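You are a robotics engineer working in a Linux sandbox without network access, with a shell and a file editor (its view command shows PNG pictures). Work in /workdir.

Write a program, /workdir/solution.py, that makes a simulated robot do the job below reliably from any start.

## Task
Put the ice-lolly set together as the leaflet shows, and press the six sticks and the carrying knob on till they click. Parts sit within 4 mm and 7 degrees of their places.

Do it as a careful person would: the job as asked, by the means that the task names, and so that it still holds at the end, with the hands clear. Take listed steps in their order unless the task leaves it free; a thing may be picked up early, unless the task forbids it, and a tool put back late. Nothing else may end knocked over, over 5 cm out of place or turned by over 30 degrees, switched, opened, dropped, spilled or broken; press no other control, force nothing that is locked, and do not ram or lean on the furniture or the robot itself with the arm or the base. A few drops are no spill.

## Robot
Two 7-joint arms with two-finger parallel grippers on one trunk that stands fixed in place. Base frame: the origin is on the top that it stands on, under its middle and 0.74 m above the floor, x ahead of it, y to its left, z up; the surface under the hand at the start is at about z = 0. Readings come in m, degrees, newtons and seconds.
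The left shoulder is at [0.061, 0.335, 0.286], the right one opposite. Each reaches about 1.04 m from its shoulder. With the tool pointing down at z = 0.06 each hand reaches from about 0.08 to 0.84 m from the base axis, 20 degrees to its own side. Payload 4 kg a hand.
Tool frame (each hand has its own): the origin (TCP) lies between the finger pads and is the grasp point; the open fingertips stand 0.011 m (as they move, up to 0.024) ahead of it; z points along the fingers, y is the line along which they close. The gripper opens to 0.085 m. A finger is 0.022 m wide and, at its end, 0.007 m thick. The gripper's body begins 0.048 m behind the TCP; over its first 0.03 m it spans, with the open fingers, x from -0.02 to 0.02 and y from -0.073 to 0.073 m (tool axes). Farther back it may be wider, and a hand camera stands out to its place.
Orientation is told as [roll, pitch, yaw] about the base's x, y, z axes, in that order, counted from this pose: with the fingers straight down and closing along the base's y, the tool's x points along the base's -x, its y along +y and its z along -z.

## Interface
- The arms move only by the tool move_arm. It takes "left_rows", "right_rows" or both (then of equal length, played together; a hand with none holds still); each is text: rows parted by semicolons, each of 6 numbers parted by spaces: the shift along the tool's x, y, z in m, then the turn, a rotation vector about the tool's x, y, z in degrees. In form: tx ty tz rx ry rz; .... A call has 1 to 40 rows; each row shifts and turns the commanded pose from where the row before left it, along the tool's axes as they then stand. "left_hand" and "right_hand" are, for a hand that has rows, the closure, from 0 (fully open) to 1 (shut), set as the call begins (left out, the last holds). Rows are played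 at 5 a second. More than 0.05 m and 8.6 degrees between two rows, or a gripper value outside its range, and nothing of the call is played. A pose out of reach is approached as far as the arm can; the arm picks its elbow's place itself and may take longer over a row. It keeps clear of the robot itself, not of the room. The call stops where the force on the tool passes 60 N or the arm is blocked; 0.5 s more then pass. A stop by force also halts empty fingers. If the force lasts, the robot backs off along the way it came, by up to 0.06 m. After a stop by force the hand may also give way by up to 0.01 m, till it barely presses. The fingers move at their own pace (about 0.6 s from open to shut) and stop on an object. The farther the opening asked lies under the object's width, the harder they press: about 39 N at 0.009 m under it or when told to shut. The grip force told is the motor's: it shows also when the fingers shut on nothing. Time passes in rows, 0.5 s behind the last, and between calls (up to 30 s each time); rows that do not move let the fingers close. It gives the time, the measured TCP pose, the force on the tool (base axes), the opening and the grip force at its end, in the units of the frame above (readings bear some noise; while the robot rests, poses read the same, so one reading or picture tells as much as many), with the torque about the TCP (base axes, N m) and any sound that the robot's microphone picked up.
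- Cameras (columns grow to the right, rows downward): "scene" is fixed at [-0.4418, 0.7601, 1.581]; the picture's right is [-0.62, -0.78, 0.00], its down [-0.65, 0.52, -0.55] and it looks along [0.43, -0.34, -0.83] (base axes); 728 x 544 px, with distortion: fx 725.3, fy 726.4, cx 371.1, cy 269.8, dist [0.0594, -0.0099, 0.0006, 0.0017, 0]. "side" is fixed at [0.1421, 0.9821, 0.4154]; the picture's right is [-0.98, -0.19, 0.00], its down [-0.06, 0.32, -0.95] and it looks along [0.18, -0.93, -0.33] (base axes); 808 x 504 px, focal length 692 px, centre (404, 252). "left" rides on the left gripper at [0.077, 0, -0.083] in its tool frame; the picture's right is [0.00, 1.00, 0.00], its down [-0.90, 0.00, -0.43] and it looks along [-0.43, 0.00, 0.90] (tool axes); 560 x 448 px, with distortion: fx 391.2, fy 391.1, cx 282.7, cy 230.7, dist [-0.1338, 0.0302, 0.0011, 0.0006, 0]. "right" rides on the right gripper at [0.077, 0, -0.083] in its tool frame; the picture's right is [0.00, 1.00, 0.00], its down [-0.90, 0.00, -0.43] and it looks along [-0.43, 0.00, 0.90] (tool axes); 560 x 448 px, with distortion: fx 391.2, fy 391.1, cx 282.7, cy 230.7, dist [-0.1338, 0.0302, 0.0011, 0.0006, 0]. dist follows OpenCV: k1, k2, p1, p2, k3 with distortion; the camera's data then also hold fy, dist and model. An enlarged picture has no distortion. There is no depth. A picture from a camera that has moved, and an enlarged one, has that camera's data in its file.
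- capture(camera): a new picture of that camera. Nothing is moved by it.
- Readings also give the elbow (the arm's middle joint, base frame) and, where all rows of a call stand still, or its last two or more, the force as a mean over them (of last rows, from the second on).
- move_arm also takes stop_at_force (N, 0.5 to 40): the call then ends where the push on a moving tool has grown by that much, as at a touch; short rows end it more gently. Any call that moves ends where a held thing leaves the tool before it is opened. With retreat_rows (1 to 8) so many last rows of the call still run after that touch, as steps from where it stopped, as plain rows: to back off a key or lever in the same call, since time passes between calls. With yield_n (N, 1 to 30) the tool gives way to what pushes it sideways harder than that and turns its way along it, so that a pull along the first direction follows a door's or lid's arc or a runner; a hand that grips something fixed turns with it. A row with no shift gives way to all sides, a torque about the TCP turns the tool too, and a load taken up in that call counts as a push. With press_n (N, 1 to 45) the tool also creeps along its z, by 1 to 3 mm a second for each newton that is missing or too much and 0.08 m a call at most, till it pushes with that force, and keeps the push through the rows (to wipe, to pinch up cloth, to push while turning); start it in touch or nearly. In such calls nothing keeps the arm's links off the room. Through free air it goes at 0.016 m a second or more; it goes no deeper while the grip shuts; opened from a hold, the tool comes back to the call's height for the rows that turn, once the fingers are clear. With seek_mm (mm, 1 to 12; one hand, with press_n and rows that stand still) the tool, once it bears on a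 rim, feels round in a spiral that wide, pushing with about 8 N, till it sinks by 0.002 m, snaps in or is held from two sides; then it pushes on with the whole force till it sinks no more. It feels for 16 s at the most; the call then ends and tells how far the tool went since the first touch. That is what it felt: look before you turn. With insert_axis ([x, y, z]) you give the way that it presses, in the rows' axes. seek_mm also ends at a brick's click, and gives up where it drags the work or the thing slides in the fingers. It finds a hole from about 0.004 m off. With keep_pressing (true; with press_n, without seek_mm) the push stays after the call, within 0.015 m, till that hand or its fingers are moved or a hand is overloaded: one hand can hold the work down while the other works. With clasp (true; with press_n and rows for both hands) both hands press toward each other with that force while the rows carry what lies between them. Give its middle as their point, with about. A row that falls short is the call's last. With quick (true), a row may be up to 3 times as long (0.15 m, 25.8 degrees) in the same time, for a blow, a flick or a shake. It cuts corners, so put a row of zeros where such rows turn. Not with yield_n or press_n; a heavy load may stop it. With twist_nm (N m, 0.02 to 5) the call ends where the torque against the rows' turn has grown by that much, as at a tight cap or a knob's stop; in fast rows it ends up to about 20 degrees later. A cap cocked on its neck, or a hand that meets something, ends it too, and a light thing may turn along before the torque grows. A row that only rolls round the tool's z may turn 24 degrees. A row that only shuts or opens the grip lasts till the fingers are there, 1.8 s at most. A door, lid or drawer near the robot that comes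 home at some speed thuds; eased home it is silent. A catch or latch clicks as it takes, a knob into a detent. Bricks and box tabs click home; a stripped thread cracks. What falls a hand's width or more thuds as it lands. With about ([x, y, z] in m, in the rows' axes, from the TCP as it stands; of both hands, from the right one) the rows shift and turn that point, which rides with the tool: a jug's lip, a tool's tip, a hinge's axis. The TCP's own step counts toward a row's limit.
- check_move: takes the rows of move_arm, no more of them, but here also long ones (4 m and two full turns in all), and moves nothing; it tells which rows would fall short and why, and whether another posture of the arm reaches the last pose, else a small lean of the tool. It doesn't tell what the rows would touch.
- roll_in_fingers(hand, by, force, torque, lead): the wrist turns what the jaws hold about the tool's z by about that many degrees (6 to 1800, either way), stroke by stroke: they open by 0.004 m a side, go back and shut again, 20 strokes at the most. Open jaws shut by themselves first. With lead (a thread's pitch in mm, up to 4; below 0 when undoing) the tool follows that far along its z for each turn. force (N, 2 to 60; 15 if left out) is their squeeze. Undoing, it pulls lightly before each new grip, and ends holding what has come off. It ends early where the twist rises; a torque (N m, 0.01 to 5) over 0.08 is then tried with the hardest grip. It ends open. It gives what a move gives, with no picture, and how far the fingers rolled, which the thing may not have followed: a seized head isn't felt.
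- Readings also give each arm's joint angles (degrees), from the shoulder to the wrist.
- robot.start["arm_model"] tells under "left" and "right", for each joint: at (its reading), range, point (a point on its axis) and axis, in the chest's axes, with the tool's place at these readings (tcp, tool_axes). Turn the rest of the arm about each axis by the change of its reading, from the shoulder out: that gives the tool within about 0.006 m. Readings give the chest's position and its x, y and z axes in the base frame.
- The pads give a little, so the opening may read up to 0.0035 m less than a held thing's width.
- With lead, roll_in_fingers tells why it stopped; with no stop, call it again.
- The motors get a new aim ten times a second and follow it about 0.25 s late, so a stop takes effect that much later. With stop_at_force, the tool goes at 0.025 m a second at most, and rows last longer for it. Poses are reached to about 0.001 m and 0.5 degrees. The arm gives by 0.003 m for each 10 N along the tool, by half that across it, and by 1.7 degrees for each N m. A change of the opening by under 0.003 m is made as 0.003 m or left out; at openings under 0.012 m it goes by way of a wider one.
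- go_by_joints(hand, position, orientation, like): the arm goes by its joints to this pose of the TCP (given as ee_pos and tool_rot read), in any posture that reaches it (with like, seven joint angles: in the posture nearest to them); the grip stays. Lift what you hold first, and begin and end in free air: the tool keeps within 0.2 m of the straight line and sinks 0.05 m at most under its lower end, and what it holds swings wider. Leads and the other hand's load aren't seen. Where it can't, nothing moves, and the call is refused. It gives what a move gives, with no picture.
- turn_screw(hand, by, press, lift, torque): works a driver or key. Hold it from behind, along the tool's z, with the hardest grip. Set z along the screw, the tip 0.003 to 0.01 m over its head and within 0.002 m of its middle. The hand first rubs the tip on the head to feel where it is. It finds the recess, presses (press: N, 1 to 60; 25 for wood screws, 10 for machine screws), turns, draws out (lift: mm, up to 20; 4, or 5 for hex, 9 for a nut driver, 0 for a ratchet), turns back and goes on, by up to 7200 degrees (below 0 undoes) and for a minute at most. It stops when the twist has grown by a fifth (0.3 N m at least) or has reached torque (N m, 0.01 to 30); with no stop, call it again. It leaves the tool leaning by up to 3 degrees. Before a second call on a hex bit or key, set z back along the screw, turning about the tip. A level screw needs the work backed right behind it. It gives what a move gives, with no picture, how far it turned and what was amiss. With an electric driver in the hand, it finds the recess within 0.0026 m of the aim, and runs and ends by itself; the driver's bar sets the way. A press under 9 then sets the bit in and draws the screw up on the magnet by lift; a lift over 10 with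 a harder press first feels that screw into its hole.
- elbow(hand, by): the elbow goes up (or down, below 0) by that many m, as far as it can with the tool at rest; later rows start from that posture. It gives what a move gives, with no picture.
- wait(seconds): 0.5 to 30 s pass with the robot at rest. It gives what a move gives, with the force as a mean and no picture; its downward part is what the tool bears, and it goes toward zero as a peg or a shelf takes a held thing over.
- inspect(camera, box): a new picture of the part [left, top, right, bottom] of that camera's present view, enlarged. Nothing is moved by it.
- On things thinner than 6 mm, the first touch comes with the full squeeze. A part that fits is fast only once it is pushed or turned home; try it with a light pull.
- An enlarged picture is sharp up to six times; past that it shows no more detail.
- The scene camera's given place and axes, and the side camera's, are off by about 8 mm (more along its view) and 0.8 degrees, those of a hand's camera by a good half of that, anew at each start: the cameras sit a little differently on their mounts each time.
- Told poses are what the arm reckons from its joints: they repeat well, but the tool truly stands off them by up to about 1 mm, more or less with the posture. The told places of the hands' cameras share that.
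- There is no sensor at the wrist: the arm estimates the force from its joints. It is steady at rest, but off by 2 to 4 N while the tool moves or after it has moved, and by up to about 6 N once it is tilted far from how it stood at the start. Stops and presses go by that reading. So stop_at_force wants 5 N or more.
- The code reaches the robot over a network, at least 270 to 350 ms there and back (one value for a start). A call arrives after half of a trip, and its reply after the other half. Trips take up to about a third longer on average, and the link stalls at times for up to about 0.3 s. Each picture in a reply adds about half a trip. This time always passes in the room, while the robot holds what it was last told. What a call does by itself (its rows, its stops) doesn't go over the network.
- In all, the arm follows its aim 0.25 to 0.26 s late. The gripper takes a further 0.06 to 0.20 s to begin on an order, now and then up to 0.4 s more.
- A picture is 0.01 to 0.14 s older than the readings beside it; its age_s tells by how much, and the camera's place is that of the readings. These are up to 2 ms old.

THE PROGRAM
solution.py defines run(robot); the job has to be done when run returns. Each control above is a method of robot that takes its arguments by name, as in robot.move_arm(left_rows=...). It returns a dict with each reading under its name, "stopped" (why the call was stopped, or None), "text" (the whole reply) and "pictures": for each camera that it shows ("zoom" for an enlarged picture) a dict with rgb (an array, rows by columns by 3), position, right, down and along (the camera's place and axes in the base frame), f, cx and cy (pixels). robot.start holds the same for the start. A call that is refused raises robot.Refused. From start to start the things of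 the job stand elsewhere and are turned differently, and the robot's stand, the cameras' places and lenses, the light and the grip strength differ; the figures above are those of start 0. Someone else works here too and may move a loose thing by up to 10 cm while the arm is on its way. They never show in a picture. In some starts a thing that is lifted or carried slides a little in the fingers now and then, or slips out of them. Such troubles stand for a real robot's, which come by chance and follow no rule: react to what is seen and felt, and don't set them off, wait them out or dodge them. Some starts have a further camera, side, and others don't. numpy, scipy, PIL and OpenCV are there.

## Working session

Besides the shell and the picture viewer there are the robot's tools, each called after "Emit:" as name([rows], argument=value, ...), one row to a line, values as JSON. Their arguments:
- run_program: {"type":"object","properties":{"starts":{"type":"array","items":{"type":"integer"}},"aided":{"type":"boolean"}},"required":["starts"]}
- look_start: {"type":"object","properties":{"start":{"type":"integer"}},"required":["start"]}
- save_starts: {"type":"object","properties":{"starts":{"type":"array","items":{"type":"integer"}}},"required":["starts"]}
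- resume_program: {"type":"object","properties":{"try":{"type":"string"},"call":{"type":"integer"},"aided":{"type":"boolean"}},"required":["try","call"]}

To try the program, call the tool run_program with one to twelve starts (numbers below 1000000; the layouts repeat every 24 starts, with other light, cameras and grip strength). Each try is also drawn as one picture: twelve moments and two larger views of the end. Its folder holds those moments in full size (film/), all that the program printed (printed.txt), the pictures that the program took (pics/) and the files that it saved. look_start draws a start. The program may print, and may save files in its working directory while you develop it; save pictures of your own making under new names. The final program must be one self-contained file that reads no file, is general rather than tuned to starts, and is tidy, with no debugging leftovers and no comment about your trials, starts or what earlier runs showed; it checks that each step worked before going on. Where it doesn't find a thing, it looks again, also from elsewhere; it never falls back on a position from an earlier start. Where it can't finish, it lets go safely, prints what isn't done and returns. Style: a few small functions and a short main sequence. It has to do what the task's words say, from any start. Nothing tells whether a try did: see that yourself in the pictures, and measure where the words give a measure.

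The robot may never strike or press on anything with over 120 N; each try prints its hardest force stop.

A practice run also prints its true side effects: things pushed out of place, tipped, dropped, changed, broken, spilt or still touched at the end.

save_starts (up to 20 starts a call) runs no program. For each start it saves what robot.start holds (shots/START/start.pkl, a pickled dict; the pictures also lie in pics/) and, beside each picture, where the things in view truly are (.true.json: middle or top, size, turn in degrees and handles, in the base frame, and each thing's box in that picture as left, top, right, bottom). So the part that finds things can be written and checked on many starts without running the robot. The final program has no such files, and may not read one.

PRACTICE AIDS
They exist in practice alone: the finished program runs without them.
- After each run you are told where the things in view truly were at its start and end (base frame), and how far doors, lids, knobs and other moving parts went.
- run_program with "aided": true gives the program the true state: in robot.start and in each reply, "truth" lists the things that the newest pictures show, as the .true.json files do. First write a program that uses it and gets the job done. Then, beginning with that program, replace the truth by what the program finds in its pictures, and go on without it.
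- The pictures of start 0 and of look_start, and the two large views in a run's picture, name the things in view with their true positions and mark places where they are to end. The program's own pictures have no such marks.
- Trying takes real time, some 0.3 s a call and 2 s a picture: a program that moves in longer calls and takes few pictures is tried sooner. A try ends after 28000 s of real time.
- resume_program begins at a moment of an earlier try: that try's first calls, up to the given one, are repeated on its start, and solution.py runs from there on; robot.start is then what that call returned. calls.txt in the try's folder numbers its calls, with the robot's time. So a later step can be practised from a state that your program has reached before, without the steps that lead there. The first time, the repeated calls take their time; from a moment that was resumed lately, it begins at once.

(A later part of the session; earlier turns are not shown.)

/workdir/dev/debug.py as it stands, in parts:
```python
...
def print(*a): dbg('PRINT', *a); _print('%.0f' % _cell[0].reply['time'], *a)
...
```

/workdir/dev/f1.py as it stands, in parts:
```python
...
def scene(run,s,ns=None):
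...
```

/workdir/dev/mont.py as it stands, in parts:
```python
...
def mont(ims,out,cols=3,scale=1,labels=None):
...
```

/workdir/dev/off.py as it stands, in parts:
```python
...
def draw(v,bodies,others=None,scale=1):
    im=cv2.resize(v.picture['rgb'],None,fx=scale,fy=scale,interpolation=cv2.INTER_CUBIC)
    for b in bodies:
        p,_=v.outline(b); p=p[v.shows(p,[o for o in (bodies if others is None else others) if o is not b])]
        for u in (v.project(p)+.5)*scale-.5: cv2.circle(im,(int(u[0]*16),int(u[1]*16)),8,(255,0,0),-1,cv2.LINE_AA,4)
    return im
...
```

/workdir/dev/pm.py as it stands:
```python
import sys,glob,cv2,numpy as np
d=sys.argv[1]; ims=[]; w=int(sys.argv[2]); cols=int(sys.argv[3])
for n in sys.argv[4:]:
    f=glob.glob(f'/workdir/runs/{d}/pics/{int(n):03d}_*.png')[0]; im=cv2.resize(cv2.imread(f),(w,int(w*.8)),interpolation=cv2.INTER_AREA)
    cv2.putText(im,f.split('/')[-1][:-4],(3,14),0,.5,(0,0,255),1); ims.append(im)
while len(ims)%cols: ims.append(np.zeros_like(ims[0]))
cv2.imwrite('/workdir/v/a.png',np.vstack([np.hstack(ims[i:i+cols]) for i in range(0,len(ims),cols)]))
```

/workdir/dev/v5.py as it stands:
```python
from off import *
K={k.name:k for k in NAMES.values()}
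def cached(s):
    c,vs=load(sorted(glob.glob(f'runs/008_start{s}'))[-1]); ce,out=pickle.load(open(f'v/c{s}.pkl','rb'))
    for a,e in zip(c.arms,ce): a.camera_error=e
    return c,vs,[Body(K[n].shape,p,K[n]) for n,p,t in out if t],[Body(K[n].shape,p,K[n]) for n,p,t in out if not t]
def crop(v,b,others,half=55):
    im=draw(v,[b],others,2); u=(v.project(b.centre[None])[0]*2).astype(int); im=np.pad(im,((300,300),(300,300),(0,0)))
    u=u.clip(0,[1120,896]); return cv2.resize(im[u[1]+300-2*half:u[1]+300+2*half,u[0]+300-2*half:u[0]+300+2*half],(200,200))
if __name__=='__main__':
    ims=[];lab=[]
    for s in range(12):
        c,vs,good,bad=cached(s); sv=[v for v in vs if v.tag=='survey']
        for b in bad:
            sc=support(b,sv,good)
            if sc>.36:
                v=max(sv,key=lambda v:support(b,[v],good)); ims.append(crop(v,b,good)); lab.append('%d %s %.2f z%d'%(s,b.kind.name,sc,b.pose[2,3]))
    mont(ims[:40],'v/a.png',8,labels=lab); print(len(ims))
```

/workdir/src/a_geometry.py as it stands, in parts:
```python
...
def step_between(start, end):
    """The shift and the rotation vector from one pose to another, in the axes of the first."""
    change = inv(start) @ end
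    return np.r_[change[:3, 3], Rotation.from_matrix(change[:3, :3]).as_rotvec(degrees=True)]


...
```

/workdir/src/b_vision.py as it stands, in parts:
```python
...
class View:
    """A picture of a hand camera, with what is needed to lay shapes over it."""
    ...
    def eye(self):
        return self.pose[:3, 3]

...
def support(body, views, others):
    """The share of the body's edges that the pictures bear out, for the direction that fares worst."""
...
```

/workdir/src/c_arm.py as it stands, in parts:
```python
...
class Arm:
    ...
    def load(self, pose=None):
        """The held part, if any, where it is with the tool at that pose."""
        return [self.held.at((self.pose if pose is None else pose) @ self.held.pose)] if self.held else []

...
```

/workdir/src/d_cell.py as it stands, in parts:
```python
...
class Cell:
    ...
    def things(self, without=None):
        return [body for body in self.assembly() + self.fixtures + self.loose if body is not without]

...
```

```bash
cd /workdir; grep -v "^ *[0-9]* *[0-9]*  \. \|   off " runs/024_start90/log.txt | grep -v "plan_picking\|route" | cut -c1-230 | sed -n 1,40p; ls runs/024_start90/pics | grep png | sed 's/.png//' | head -32 | tr '\n' ' '
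```

```text
  0     0 room 0.0s (640, -475)
 31    62 PRINT the right camera could not be calibrated
108   211 refit leaflet v45 sup 0.35 d 0.0 -0.0 -0.0 0.0 -0.0 0.0 at 504.3 119.4 -0.0 0.0 -0.0 0.0
108   211 refit leaflet v45 sup 0.05 NONE at 560.6 195.3 0.0 0.0 0.0 0.3
108   211 best leaflet v45 ['0.35 504.3 119.4 -0.0 0.0 -0.0 0.0']
108   211 refit stick block v45 sup 0.29 d -0.0 -0.0 -0.0 -0.0 -0.0 0.0 at 391.2 -180.7 -0.0 -0.0 -0.0 -96.5
108   211 refit stick block v45 sup 0.08 NONE at 384.9 -235.9 -0.0 -0.0 -0.0 -96.4
108   211 best stick block v45 ['0.29 391.2 -180.8 -0.0 -0.0 -0.0 -96.5']
108   211 refit mould block v45 sup 0.62 d -0.0 0.0 -0.0 0.0 -0.0 -0.0 at 385.3 397.2 -0.0 0.0 -0.0 87.1
108   211 refit mould block v45 sup 0.15 NONE at 381.6 322.5 -0.0 -0.0 0.0 87.2
108   211 best mould block v45 ['0.62 385.3 397.2 -0.0 0.0 -0.0 87.1']
108   211 room 0.0s (np.int64(705), np.int64(-495))
108   211 best rack v45 ['0.50 217.8 416.1 18.0 0.0 -0.0 101.7']
108   211 best yellow mould v45 ['0.66 563.2 382.1 -1.1 0.1 0.9 113.9', '0.52 462.8 219.0 -1.0 0.2 -0.2 1.2', '0.46 559.7 462.4 0.5 0.8 0.0 29.6']
108   211 best pink mould v45 ['0.66 465.5 154.6 0.2 0.1 0.5 104.9', '0.61 355.5 472.9 6.0 1.2 1.1 87.4', '0.59 379.8 599.3 0.3 -0.3 0.1 26.7']
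108   211 best knob v45 ['0.54 305.6 -95.6 29.5 -0.2 -0.3 -0.6']
108   211 best green stick v45 ['0.48 567.7 -240.2 13.7 101.4 0.5 25.0', '0.45 175.7 -267.8 12.7 102.1 0.4 -42.3']
108   211 best white stick v45 []
111   246 refit rack v111 sup 0.79 d 0.5 1.0 -0.9 -0.1 0.1 0.0 at 216.7 416.4 17.1 -0.1 0.1 101.7
111   246 best rack v111 ['0.72 217.1 416.8 18.0 -0.0 -0.0 101.6']
120   261 refit rack v120 sup 0.67 d -0.7 -0.3 0.1 -0.1 0.1 -0.0 at 342.2 93.3 113.9 0.1 0.2 95.4
129   285 refit rack v120 sup 0.60 d -0.4 -0.2 0.1 -0.0 0.2 0.0 at 342.1 93.6 113.9 0.1 0.3 95.5
129   285 check_hold 34.2s 5.8 -0.4 36.6 18.9 -5.2 104.1
129   285 target 0.0s 0.0 0.0 0.0 0.0 -0.0 0.0
136   294 refit rack v136 sup 0.69 d 1.8 0.5 0.4 0.1 -0.2 -0.2 at 342.9 90.8 84.4 0.1 -0.2 -84.9
141   306 refit yellow mould v141 sup 0.54 d -0.2 -0.1 -0.7 -0.3 -0.0 -0.5 at 462.7 218.8 -1.7 -0.2 -0.2 0.8
141   306 best yellow mould v141 ['0.55 462.7 218.4 -0.8 -0.2 -0.2 0.8']
151   326 refit yellow mould v151 sup 0.60 d -0.5 2.5 1.1 1.3 0.1 0.2 at 380.5 96.4 106.0 1.1 0.2 95.5
160   350 refit yellow mould v151 sup 0.43 d -0.5 2.5 1.0 1.2 0.2 0.4 at 380.5 96.3 106.0 1.1 0.3 95.6
160   350 check_hold 50.3s -2.3 0.8 97.2 -1.3 0.4 89.4
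160   350 refit rack v151 sup 0.70 d 1.9 0.6 0.1 0.0 -0.0 -0.3 at 343.0 90.7 84.1 0.0 -0.0 -85.0
160   350 target 0.1s 0.0 -0.0 0.0 -0.0 0.0 -0.0
162   352 refit yellow mould v162 sup 0.60 d -0.3 0.1 0.2 0.1 -0.0 -0.1 at 382.4 92.9 105.0 0.3 -0.1 94.8
162   352 check_hold 0.3s -2.3 1.1 97.0 -1.3 0.3 89.4
162   352 refit rack v162 sup 0.71 d 0.4 0.2 0.1 0.0 -0.0 -0.0 at 343.2 90.3 84.2 0.0 -0.0 -85.0
162   352 target 0.2s 0.0 -0.0 0.0 0.0 -0.0 0.0
168   363 refit rack v168 sup 0.58 d -0.2 0.1 0.1 0.0 -0.0 0.0 at 343.2 90.5 84.4 0.0 -0.0 -85.0
168   363 refit yellow mould v168 sup 0.62 d 0.1 -0.2 -0.6 0.1 -0.1 -0.4 at 382.8 93.9 19.7 0.1 -0.1 -85.4
173   371 refit yellow mould v173 sup 0.50 d 0.9 -0.9 -1.2 -0.8 -0.7 -0.6 at 560.9 462.0 -0.7 -0.0 -0.6 29.0
173   371 best yellow mould v173 ['0.51 562.5 462.2 0.1 -0.5 -1.4 28.8']
000_left 000_right 000_scene 000_side 008_right 012_right 017_right 020_right 024_right 028_right 035_right 040_right 059_right 062_right 067_right 071_right 076_right 079_right 086_right 091_right 099_left 1002_left 1006_left 1014_right 1017_right 1021_right 1024_right 1030_left 1033_left 1038_left 103_left 1041_left 
```

```bash
cd /workdir; python3 dev/pm.py 024_start90 400 4 $(ls runs/024_start90/pics | grep png | sed -n '5,8p;9,12p;21,24p' | cut -c1-3)
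```

```text
Traceback (most recent call last):
  File "/workdir/dev/pm.py", line 4, in <module>
    f=glob.glob(f'/workdir/runs/{d}/pics/{int(n):03d}_*.png')[0]; im=cv2.resize(cv2.imread(f),(w,int(w*.8)),interpolation=cv2.INTER_AREA)
      ~~~~~~~~~~~~~~~~~~~~~~~~~~~~~~~~~~~~~~~~~~~~~~~~~~~~~~~^^^
IndexError: list index out of range
```

View /workdir/v/a.png

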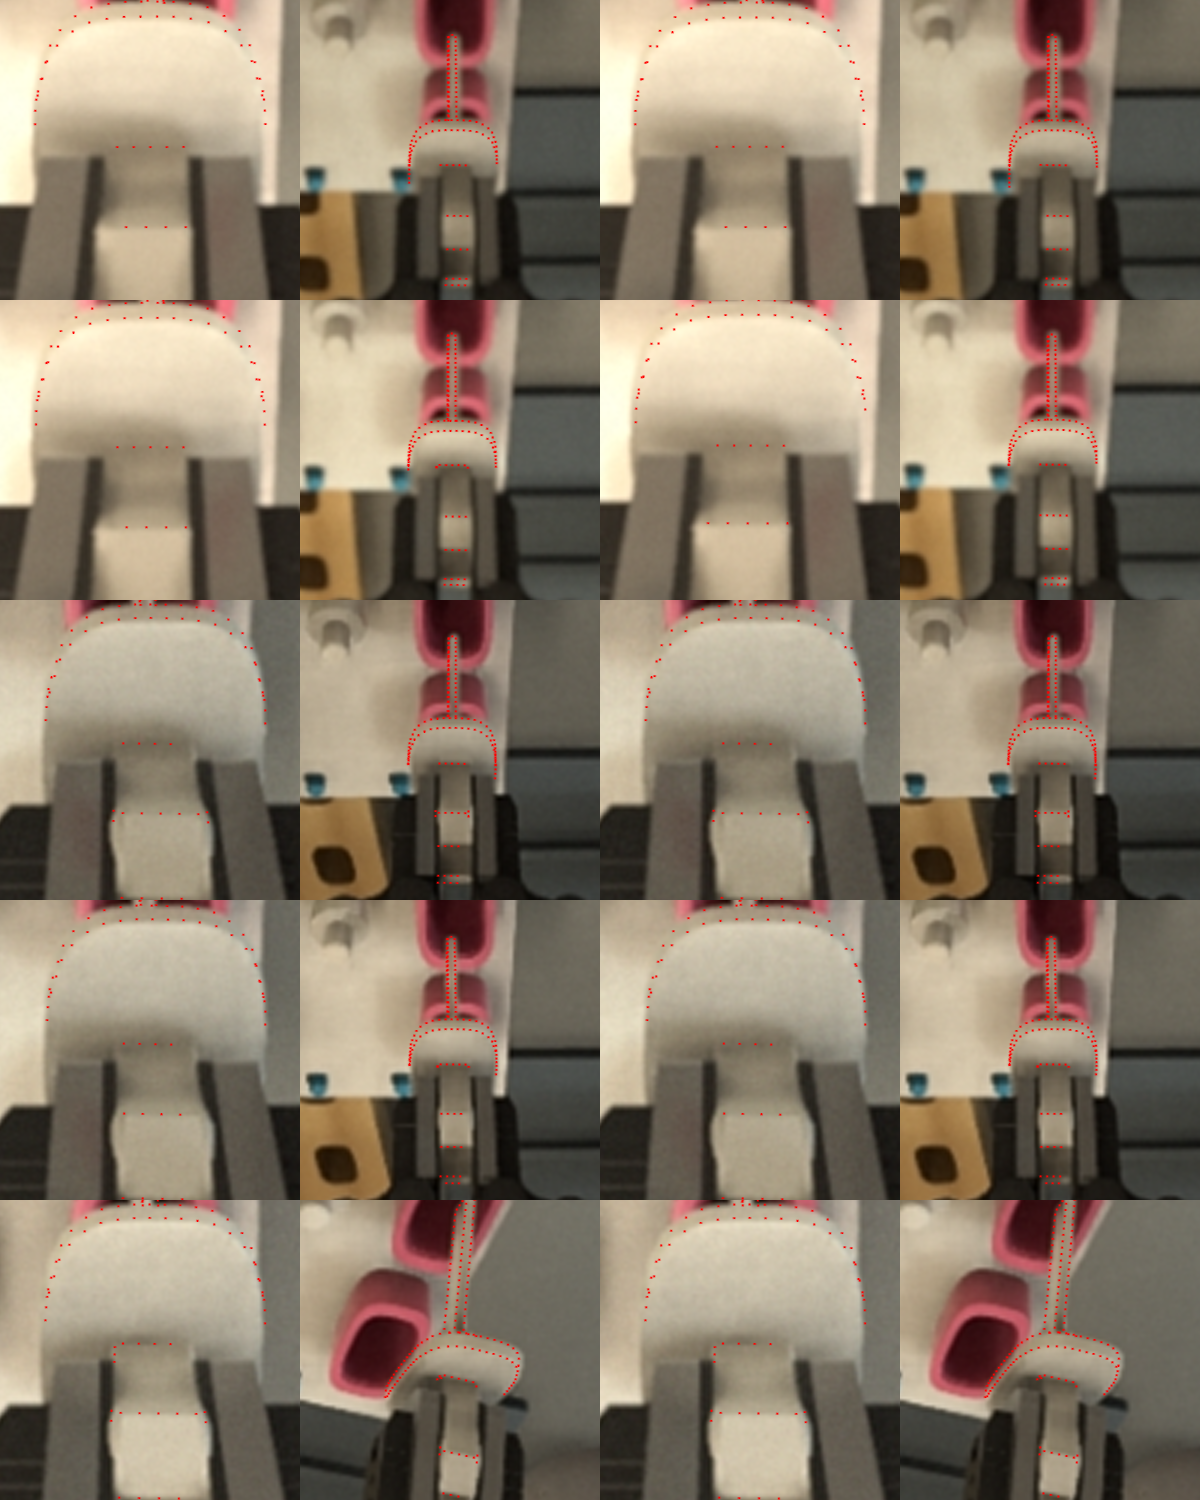

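```bash
cd /workdir; cat > dev/q14.py <<'E'
from f1 import *
d='runs/024_start90/'; ns=sorted(int(f.split('/v')[-1][:-4]) for f in glob.glob(d+'v*.pkl')); print(ns[:26])
e=pickle.load(open(d+'v111.pkl','rb')); print([step_between(np.eye(4),c).round(2) for c in e['cam']]); print({k:v for k,v in pickle.load(open(d+'v%03d.pkl'%ns[0],'rb'))['pic'].items() if k!='rgb'})
c0,_,_=scene(24,90,[111]); B=c0.things()
ims=[];lab=[]
for n in ns[:16]:
    x=pickle.load(open(d+'v%03d.pkl'%n,'rb')); c0.reply=x['reply']; v=View(x['pic'],c0.arms[x['side']=='left']); ims.append(draw(v,[c0.stand],[c0.stand])); lab.append('%d %.2f'%(n,support(c0.stand,[v],[])))
mont([cv2.resize(i,(400,320),interpolation=cv2.INTER_AREA) for i in ims],'v/a.png',4,labels=lab)
E
export OMP_NUM_THREADS=1 OPENBLAS_NUM_THREADS=1; python3 dev/q14.py
```

```text
[6, 9, 13, 16, 19, 22, 27, 31, 45, 48, 52, 55, 59, 62, 67, 71, 78, 81, 85, 88, 91, 94, 98, 102, 111, 120]
[array([  4.9 ,   0.03, -10.47,   0.2 ,  -0.25,   0.29]), array([ 1.52, -1.77, -1.09, -0.44, -0.51, -0.22])]
{'position': array([ 0.52, -0.33,  0.38]), 'right': array([ 0., -1.,  0.]), 'down': array([-1.  , -0.  ,  0.09]), 'along': array([-0.09, -0.  , -1.  ]), 'f': 391.2, 'cx': 282.7, 'cy': 230.7, 'fy': 391.1, 'dist': array([-0.13,  0.03,  0.  ,  0.  ,  0.  ]), 'model': 'radial', 'age_s': 0.027}
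```

View /workdir/v/a.png

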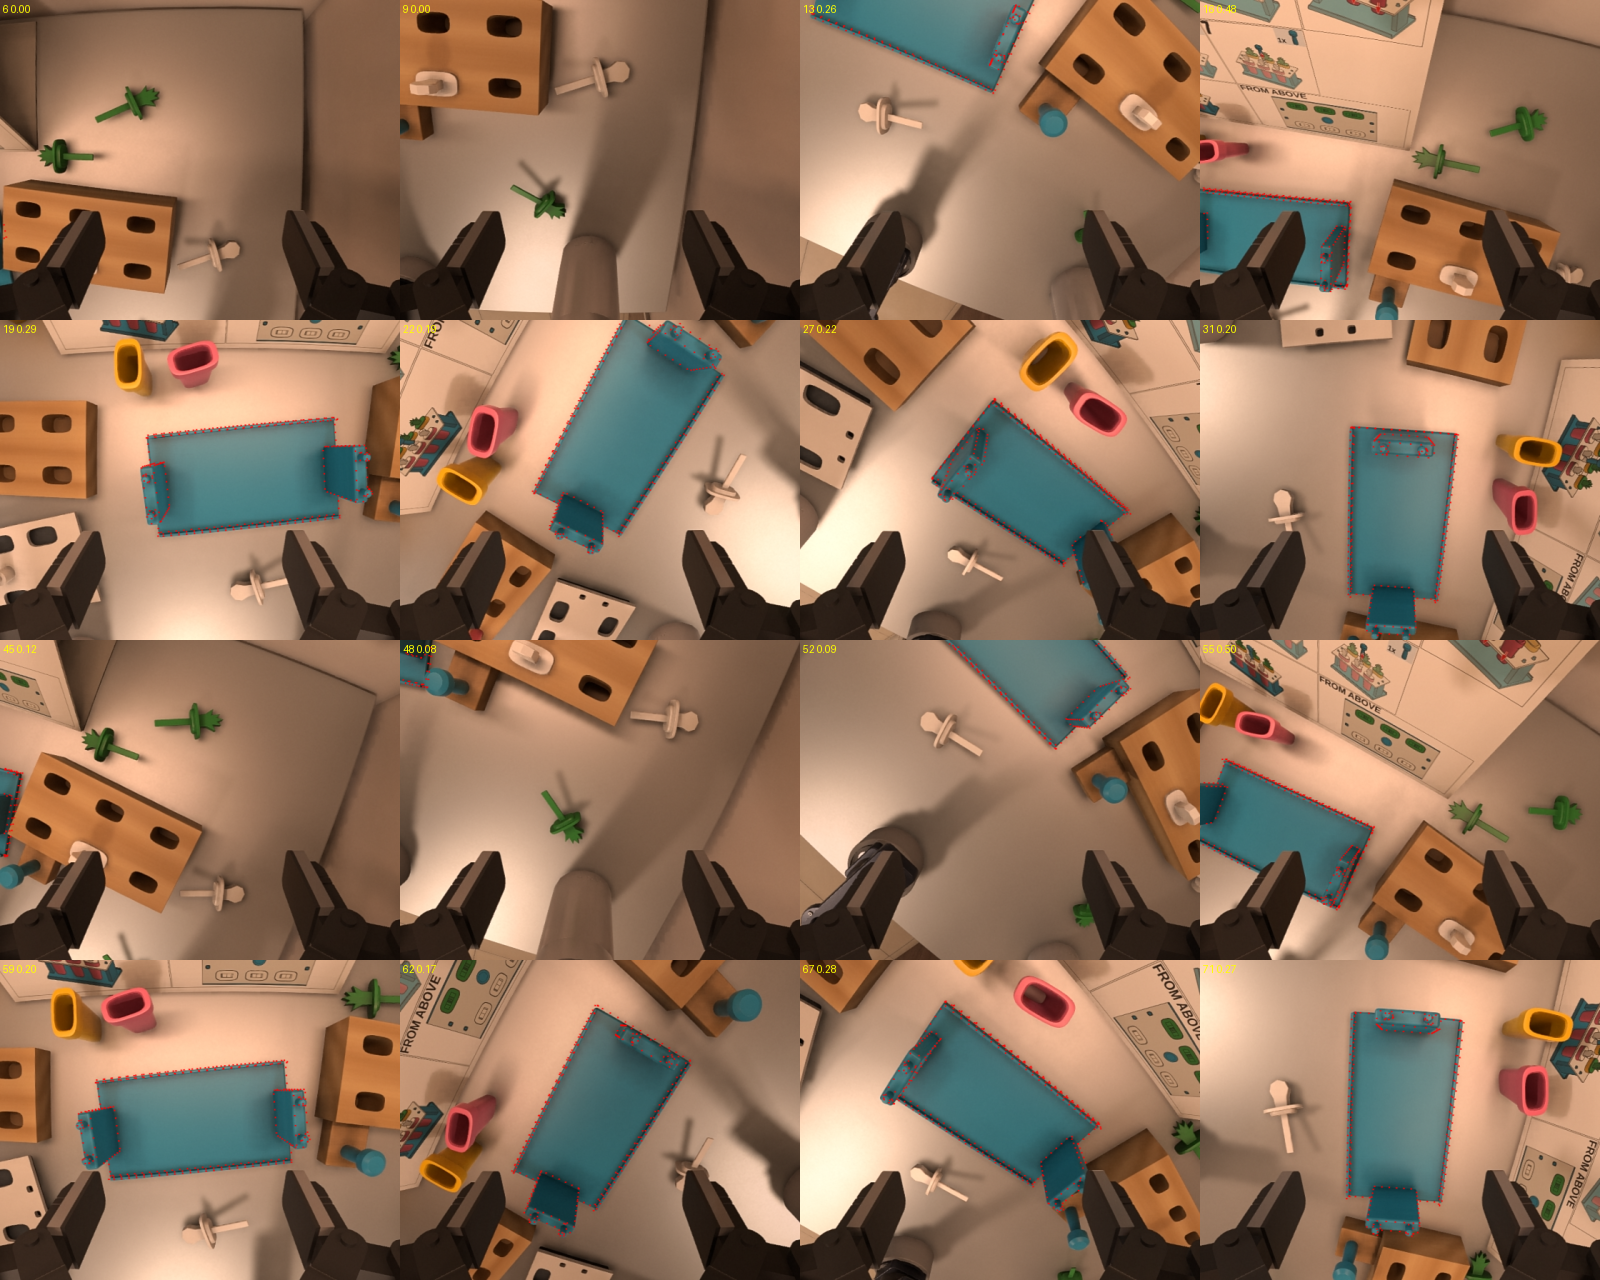

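```bash
cd /workdir; cat > dev/q15.py <<'E'
import glob,cv2,numpy as np,re
R={}
for d in sorted(glob.glob('runs/0[12]*_start*')): R[int(d.split('start')[1])]=d
rows=[]
for s,d in R.items():
    for side in ('left','right'):
        fs=sorted(glob.glob(d+'/pics/*_%s.png'%side),key=lambda f:int(f.split('/')[-1].split('_')[0]))
        if len(fs)<9: continue
        c=[]
        for f in fs[:9]:
            im=cv2.imread(f)[::4,::4,::-1].reshape(-1,3).astype(float)/255; im=im[abs(im.max(1)-.55)<.35]; c.append(np.r_[np.median(im/im.mean(1,keepdims=True),0),np.median(im.mean(1))])
        m=np.median(c[1:5],0); rows.append((m[:3].min()/m[:3].max(),s,side,m.round(2),np.array(c[0]).round(2)))
rows.sort(key=lambda r:r[0]); print(len(rows))
for r in rows[:14]+rows[-3:]: print('%.2f'%r[0],*r[1:])
print(np.percentile([r[3] for r in rows],[0,5,50,95,100],axis=0))
E
python3 dev/q15.py; ls shots | tr '\n' ' '
```

```text
168
0.58 90 right [1.29 0.97 0.75 0.42] [1.27 0.97 0.76 0.42]
0.68 27 right [1.18 1.01 0.81 0.44] [1.17 1.01 0.82 0.5 ]
0.71 12 right [1.16 1.02 0.82 0.47] [1.15 1.02 0.83 0.48]
0.73 48 right [1.15 1.01 0.84 0.42] [1.15 1.01 0.83 0.42]
0.73 29 right [1.14 1.03 0.83 0.46] [1.14 1.03 0.82 0.41]
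0.75 1 right [1.14 1.   0.85 0.43] [1.13 1.   0.86 0.44]
0.75 29 left [1.13 1.02 0.85 0.45] [1.17 1.01 0.82 0.45]
0.75 52 right [1.13 1.01 0.85 0.55] [1.14 1.01 0.84 0.53]
0.75 70 right [1.13 1.03 0.85 0.55] [1.13 1.02 0.84 0.48]
0.76 15 left [1.14 1.01 0.86 0.52] [1.15 1.01 0.84 0.48]
0.76 49 right [1.13 1.01 0.86 0.49] [1.13 1.01 0.85 0.45]
0.76 47 right [1.13 1.   0.86 0.48] [1.14 1.   0.85 0.45]
0.76 76 left [1.13 1.01 0.86 0.42] [1.14 1.01 0.86 0.41]
0.76 87 right [1.12 1.02 0.86 0.46] [1.12 1.02 0.86 0.5 ]
0.90 6 left [1.04 1.03 0.94 0.48] [1.04 1.03 0.93 0.41]
0.90 24 right [1.04 1.02 0.94 0.44] [1.04 1.03 0.94 0.44]
0.92 92 left [1.02 1.03 0.95 0.53] [1.03 1.03 0.94 0.53]
[[1.02 0.97 0.75 0.37]
 [1.06 1.01 0.85 0.41]
 [1.09 1.02 0.89 0.48]
 [1.13 1.03 0.92 0.57]
 [1.29 1.04 0.95 0.63]]
0 1 10 11 12 13 14 15 16 17 18 19 2 20 21 22 23 3 4 5 6 7 8 9 
```

Emit:
save_starts(starts=[200,201,202,203,204,205,206,207,208,209,210,211,212,213,214,215,216,217,218,219])

```text
shots/200: start.pkl, pics/000_scene.true.json, pics/000_right.true.json, pics/000_left.true.json, pics/000_side.true.json
shots/201: start.pkl, pics/000_scene.true.json, pics/000_right.true.json, pics/000_left.true.json, pics/000_side.true.json
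shots/202: start.pkl, pics/000_scene.true.json, pics/000_right.true.json, pics/000_left.true.json, pics/000_side.true.json
shots/203: start.pkl, pics/000_scene.true.json, pics/000_right.true.json, pics/000_left.true.json, pics/000_side.true.json
shots/204: start.pkl, pics/000_scene.true.json, pics/000_right.true.json, pics/000_left.true.json, pics/000_side.true.json
shots/205: start.pkl, pics/000_scene.true.json, pics/000_right.true.json, pics/000_left.true.json, pics/000_side.true.json
shots/206: start.pkl, pics/000_scene.true.json, pics/000_right.true.json, pics/000_left.true.json, pics/000_side.true.json
shots/207: start.pkl, pics/000_scene.true.json, pics/000_right.true.json, pics/000_left.true.json, pics/000_side.true.json
shots/208: start.pkl, pics/000_scene.true.json, pics/000_right.true.json, pics/000_left.true.json, pics/000_side.true.json
shots/209: start.pkl, pics/000_scene.true.json, pics/000_right.true.json, pics/000_left.true.json, pics/000_side.true.json
shots/210: start.pkl, pics/000_scene.true.json, pics/000_right.true.json, pics/000_left.true.json, pics/000_side.true.json
shots/211: start.pkl, pics/000_scene.true.json, pics/000_right.true.json, pics/000_left.true.json, pics/000_side.true.json
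shots/212: start.pkl, pics/000_scene.true.json, pics/000_right.true.json, pics/000_left.true.json, pics/000_side.true.json
shots/213: start.pkl, pics/000_scene.true.json, pics/000_right.true.json, pics/000_left.true.json, pics/000_side.true.json
shots/214: start.pkl, pics/000_scene.true.json, pics/000_right.true.json, pics/000_left.true.json, pics/000_side.true.json
shots/215: start.pkl, pics/000_scene.true.json, pics/000_right.true.json, pics/000_left.true.json, pics/000_side.true.json
shots/216: start.pkl, pics/000_scene.true.json, pics/000_right.true.json, pics/000_left.true.json, pics/000_side.true.json
shots/217: start.pkl, pics/000_scene.true.json, pics/000_right.true.json, pics/000_left.true.json, pics/000_side.true.json
shots/218: start.pkl, pics/000_scene.true.json, pics/000_right.true.json, pics/000_left.true.json, pics/000_side.true.json
shots/219: start.pkl, pics/000_scene.true.json, pics/000_right.true.json, pics/000_left.true.json, pics/000_side.true.json
```

Emit:
save_starts(starts=[220,221,222,223,224,225,226,227,228,229,230,231,232,233,234,235,236,237,238,239])

```text
shots/220: start.pkl, pics/000_scene.true.json, pics/000_right.true.json, pics/000_left.true.json, pics/000_side.true.json
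shots/221: start.pkl, pics/000_scene.true.json, pics/000_right.true.json, pics/000_left.true.json, pics/000_side.true.json
shots/222: start.pkl, pics/000_scene.true.json, pics/000_right.true.json, pics/000_left.true.json, pics/000_side.true.json
shots/223: start.pkl, pics/000_scene.true.json, pics/000_right.true.json, pics/000_left.true.json, pics/000_side.true.json
shots/224: start.pkl, pics/000_scene.true.json, pics/000_right.true.json, pics/000_left.true.json, pics/000_side.true.json
shots/225: start.pkl, pics/000_scene.true.json, pics/000_right.true.json, pics/000_left.true.json, pics/000_side.true.json
shots/226: start.pkl, pics/000_scene.true.json, pics/000_right.true.json, pics/000_left.true.json, pics/000_side.true.json
shots/227: start.pkl, pics/000_scene.true.json, pics/000_right.true.json, pics/000_left.true.json, pics/000_side.true.json
shots/228: start.pkl, pics/000_scene.true.json, pics/000_right.true.json, pics/000_left.true.json, pics/000_side.true.json
shots/229: start.pkl, pics/000_scene.true.json, pics/000_right.true.json, pics/000_left.true.json, pics/000_side.true.json
shots/230: start.pkl, pics/000_scene.true.json, pics/000_right.true.json, pics/000_left.true.json, pics/000_side.true.json
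shots/231: start.pkl, pics/000_scene.true.json, pics/000_right.true.json, pics/000_left.true.json, pics/000_side.true.json
shots/232: start.pkl, pics/000_scene.true.json, pics/000_right.true.json, pics/000_left.true.json, pics/000_side.true.json
shots/233: start.pkl, pics/000_scene.true.json, pics/000_right.true.json, pics/000_left.true.json, pics/000_side.true.json
shots/234: start.pkl, pics/000_scene.true.json, pics/000_right.true.json, pics/000_left.true.json, pics/000_side.true.json
shots/235: start.pkl, pics/000_scene.true.json, pics/000_right.true.json, pics/000_left.true.json, pics/000_side.true.json
shots/236: start.pkl, pics/000_scene.true.json, pics/000_right.true.json, pics/000_left.true.json, pics/000_side.true.json
shots/237: start.pkl, pics/000_scene.true.json, pics/000_right.true.json, pics/000_left.true.json, pics/000_side.true.json
shots/238: start.pkl, pics/000_scene.true.json, pics/000_right.true.json, pics/000_left.true.json, pics/000_side.true.json
shots/239: start.pkl, pics/000_scene.true.json, pics/000_right.true.json, pics/000_left.true.json, pics/000_side.true.json
```

Emit:
save_starts(starts=[240,241,242,243,244,245,246,247,248,249,250,251,252,253,254,255,256,257,258,259])

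```text
shots/240: start.pkl, pics/000_scene.true.json, pics/000_right.true.json, pics/000_left.true.json, pics/000_side.true.json
shots/241: start.pkl, pics/000_scene.true.json, pics/000_right.true.json, pics/000_left.true.json, pics/000_side.true.json
shots/242: start.pkl, pics/000_scene.true.json, pics/000_right.true.json, pics/000_left.true.json, pics/000_side.true.json
shots/243: start.pkl, pics/000_scene.true.json, pics/000_right.true.json, pics/000_left.true.json, pics/000_side.true.json
shots/244: start.pkl, pics/000_scene.true.json, pics/000_right.true.json, pics/000_left.true.json, pics/000_side.true.json
shots/245: start.pkl, pics/000_scene.true.json, pics/000_right.true.json, pics/000_left.true.json, pics/000_side.true.json
shots/246: start.pkl, pics/000_scene.true.json, pics/000_right.true.json, pics/000_left.true.json, pics/000_side.true.json
shots/247: start.pkl, pics/000_scene.true.json, pics/000_right.true.json, pics/000_left.true.json, pics/000_side.true.json
shots/248: start.pkl, pics/000_scene.true.json, pics/000_right.true.json, pics/000_left.true.json, pics/000_side.true.json
shots/249: start.pkl, pics/000_scene.true.json, pics/000_right.true.json, pics/000_left.true.json, pics/000_side.true.json
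shots/250: start.pkl, pics/000_scene.true.json, pics/000_right.true.json, pics/000_left.true.json, pics/000_side.true.json
shots/251: start.pkl, pics/000_scene.true.json, pics/000_right.true.json, pics/000_left.true.json, pics/000_side.true.json
shots/252: start.pkl, pics/000_scene.true.json, pics/000_right.true.json, pics/000_left.true.json, pics/000_side.true.json
shots/253: start.pkl, pics/000_scene.true.json, pics/000_right.true.json, pics/000_left.true.json, pics/000_side.true.json
shots/254: start.pkl, pics/000_scene.true.json, pics/000_right.true.json, pics/000_left.true.json, pics/000_side.true.json
shots/255: start.pkl, pics/000_scene.true.json, pics/000_right.true.json, pics/000_left.true.json, pics/000_side.true.json
shots/256: start.pkl, pics/000_scene.true.json, pics/000_right.true.json, pics/000_left.true.json, pics/000_side.true.json
shots/257: start.pkl, pics/000_scene.true.json, pics/000_right.true.json, pics/000_left.true.json, pics/000_side.true.json
shots/258: start.pkl, pics/000_scene.true.json, pics/000_right.true.json, pics/000_left.true.json, pics/000_side.true.json
shots/259: start.pkl, pics/000_scene.true.json, pics/000_right.true.json, pics/000_left.true.json, pics/000_side.true.json
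```

Emit:
save_starts(starts=[260,261,262,263,264,265,266,267,268,269,270,271,272,273,274,275,276,277,278,279])

```text
shots/260: start.pkl, pics/000_scene.true.json, pics/000_right.true.json, pics/000_left.true.json, pics/000_side.true.json
shots/261: start.pkl, pics/000_scene.true.json, pics/000_right.true.json, pics/000_left.true.json, pics/000_side.true.json
shots/262: start.pkl, pics/000_scene.true.json, pics/000_right.true.json, pics/000_left.true.json, pics/000_side.true.json
shots/263: start.pkl, pics/000_scene.true.json, pics/000_right.true.json, pics/000_left.true.json, pics/000_side.true.json
shots/264: start.pkl, pics/000_scene.true.json, pics/000_right.true.json, pics/000_left.true.json, pics/000_side.true.json
shots/265: start.pkl, pics/000_scene.true.json, pics/000_right.true.json, pics/000_left.true.json, pics/000_side.true.json
shots/266: start.pkl, pics/000_scene.true.json, pics/000_right.true.json, pics/000_left.true.json, pics/000_side.true.json
shots/267: start.pkl, pics/000_scene.true.json, pics/000_right.true.json, pics/000_left.true.json, pics/000_side.true.json
shots/268: start.pkl, pics/000_scene.true.json, pics/000_right.true.json, pics/000_left.true.json, pics/000_side.true.json
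shots/269: start.pkl, pics/000_scene.true.json, pics/000_right.true.json, pics/000_left.true.json, pics/000_side.true.json
shots/270: start.pkl, pics/000_scene.true.json, pics/000_right.true.json, pics/000_left.true.json, pics/000_side.true.json
shots/271: start.pkl, pics/000_scene.true.json, pics/000_right.true.json, pics/000_left.true.json, pics/000_side.true.json
shots/272: start.pkl, pics/000_scene.true.json, pics/000_right.true.json, pics/000_left.true.json, pics/000_side.true.json
shots/273: start.pkl, pics/000_scene.true.json, pics/000_right.true.json, pics/000_left.true.json, pics/000_side.true.json
shots/274: start.pkl, pics/000_scene.true.json, pics/000_right.true.json, pics/000_left.true.json, pics/000_side.true.json
shots/275: start.pkl, pics/000_scene.true.json, pics/000_right.true.json, pics/000_left.true.json, pics/000_side.true.json
shots/276: start.pkl, pics/000_scene.true.json, pics/000_right.true.json, pics/000_left.true.json, pics/000_side.true.json
shots/277: start.pkl, pics/000_scene.true.json, pics/000_right.true.json, pics/000_left.true.json, pics/000_side.true.json
shots/278: start.pkl, pics/000_scene.true.json, pics/000_right.true.json, pics/000_left.true.json, pics/000_side.true.json
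shots/279: start.pkl, pics/000_scene.true.json, pics/000_right.true.json, pics/000_left.true.json, pics/000_side.true.json
```

```bash
cd /workdir; cat > dev/q16.py <<'E'
import glob,cv2,numpy as np,sys
sys.path.insert(0,'dev'); from mont import mont
rows=[]
F={int(d.split('/')[1]):d for d in glob.glob('shots/*/pics')}
F.update({int(d.split('start')[1][:-5]):d for d in glob.glob('runs/0[12]*_start*/pics')})
for s,d in F.items():
    for side in ('left','right'):
        f=d+'/000_%s.png'%side; I=cv2.imread(f)
        if I is None: continue
        im=I[::4,::4,::-1].reshape(-1,3).astype(float)/255; sat=(im.max(1)>.98).mean(); im=im[abs(im.max(1)-.55)<.35]; m=np.median(im/im.mean(1,keepdims=True),0)
        g=I.astype(np.float32).mean(2); noise=np.median(abs(g-cv2.GaussianBlur(g,(0,0),1.5)))
        sharp=np.percentile(abs(cv2.Laplacian(cv2.GaussianBlur(g,(0,0),.7),5)),99.7)/np.percentile(cv2.magnitude(cv2.Sobel(cv2.GaussianBlur(g,(0,0),3),5,1,0),cv2.Sobel(cv2.GaussianBlur(g,(0,0),3),5,0,1)),99.7)
        rows.append((m[2]/m[0],m[1],np.median(g),sat,noise,sharp,s,side,f))
print(len(rows)); ims=[];lab=[]
for k,n in enumerate(('b/r','g','bright','sat','noise','sharp')):
    rows.sort(key=lambda r:r[k]); print(n,'median %.2f'%rows[len(rows)//2][k],' '.join('%d%s:%.2f'%(r[6],r[7][0],r[k]) for r in rows[:6]),'...',' '.join('%d%s:%.2f'%(r[6],r[7][0],r[k]) for r in rows[-5:]))
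    for r in {0:rows[:3]+rows[-1:],1:rows[-1:],2:rows[:1]+rows[-1:],3:rows[-1:],4:rows[-2:],5:rows[:2]}[k]: ims.append(cv2.resize(cv2.imread(r[8])[...,::-1],(360,288),interpolation=cv2.INTER_AREA)); lab.append('%s %d%s'%(n,r[6],r[7][0]))
mont(ims,'v/a.png',4,labels=lab)
E
python3 dev/q16.py
```

```text
330
b/r median 0.80 90r:0.60 253l:0.66 27r:0.70 29l:0.70 272l:0.70 200r:0.70 ... 72r:0.90 24r:0.90 275l:0.91 92l:0.91 267l:0.92
g median 1.02 90r:0.97 253l:0.99 256l:1.00 265r:1.00 78r:1.00 204l:1.00 ... 242r:1.04 75l:1.04 255r:1.04 247r:1.04 248r:1.04
bright median 115.00 216r:77.33 61r:85.33 222l:87.33 227l:87.67 217l:88.67 34r:89.33 ... 74l:159.67 31l:168.67 216l:171.33 36r:173.33 234l:174.67
sat median 0.00 216r:0.00 61r:0.00 222l:0.00 227l:0.00 217l:0.00 34r:0.00 ... 234r:0.09 234l:0.12 216l:0.14 31l:0.23 36r:0.27
noise median 0.95 32l:0.46 15l:0.47 43l:0.49 240l:0.49 87l:0.49 23l:0.49 ... 43r:1.88 55l:1.90 267r:1.90 28l:1.94 279r:1.94
sharp median 0.32 41l:0.16 9l:0.17 15l:0.17 39l:0.17 207l:0.17 46l:0.18 ... 241l:0.54 24r:0.54 214r:0.55 224r:0.55 270r:0.56
```

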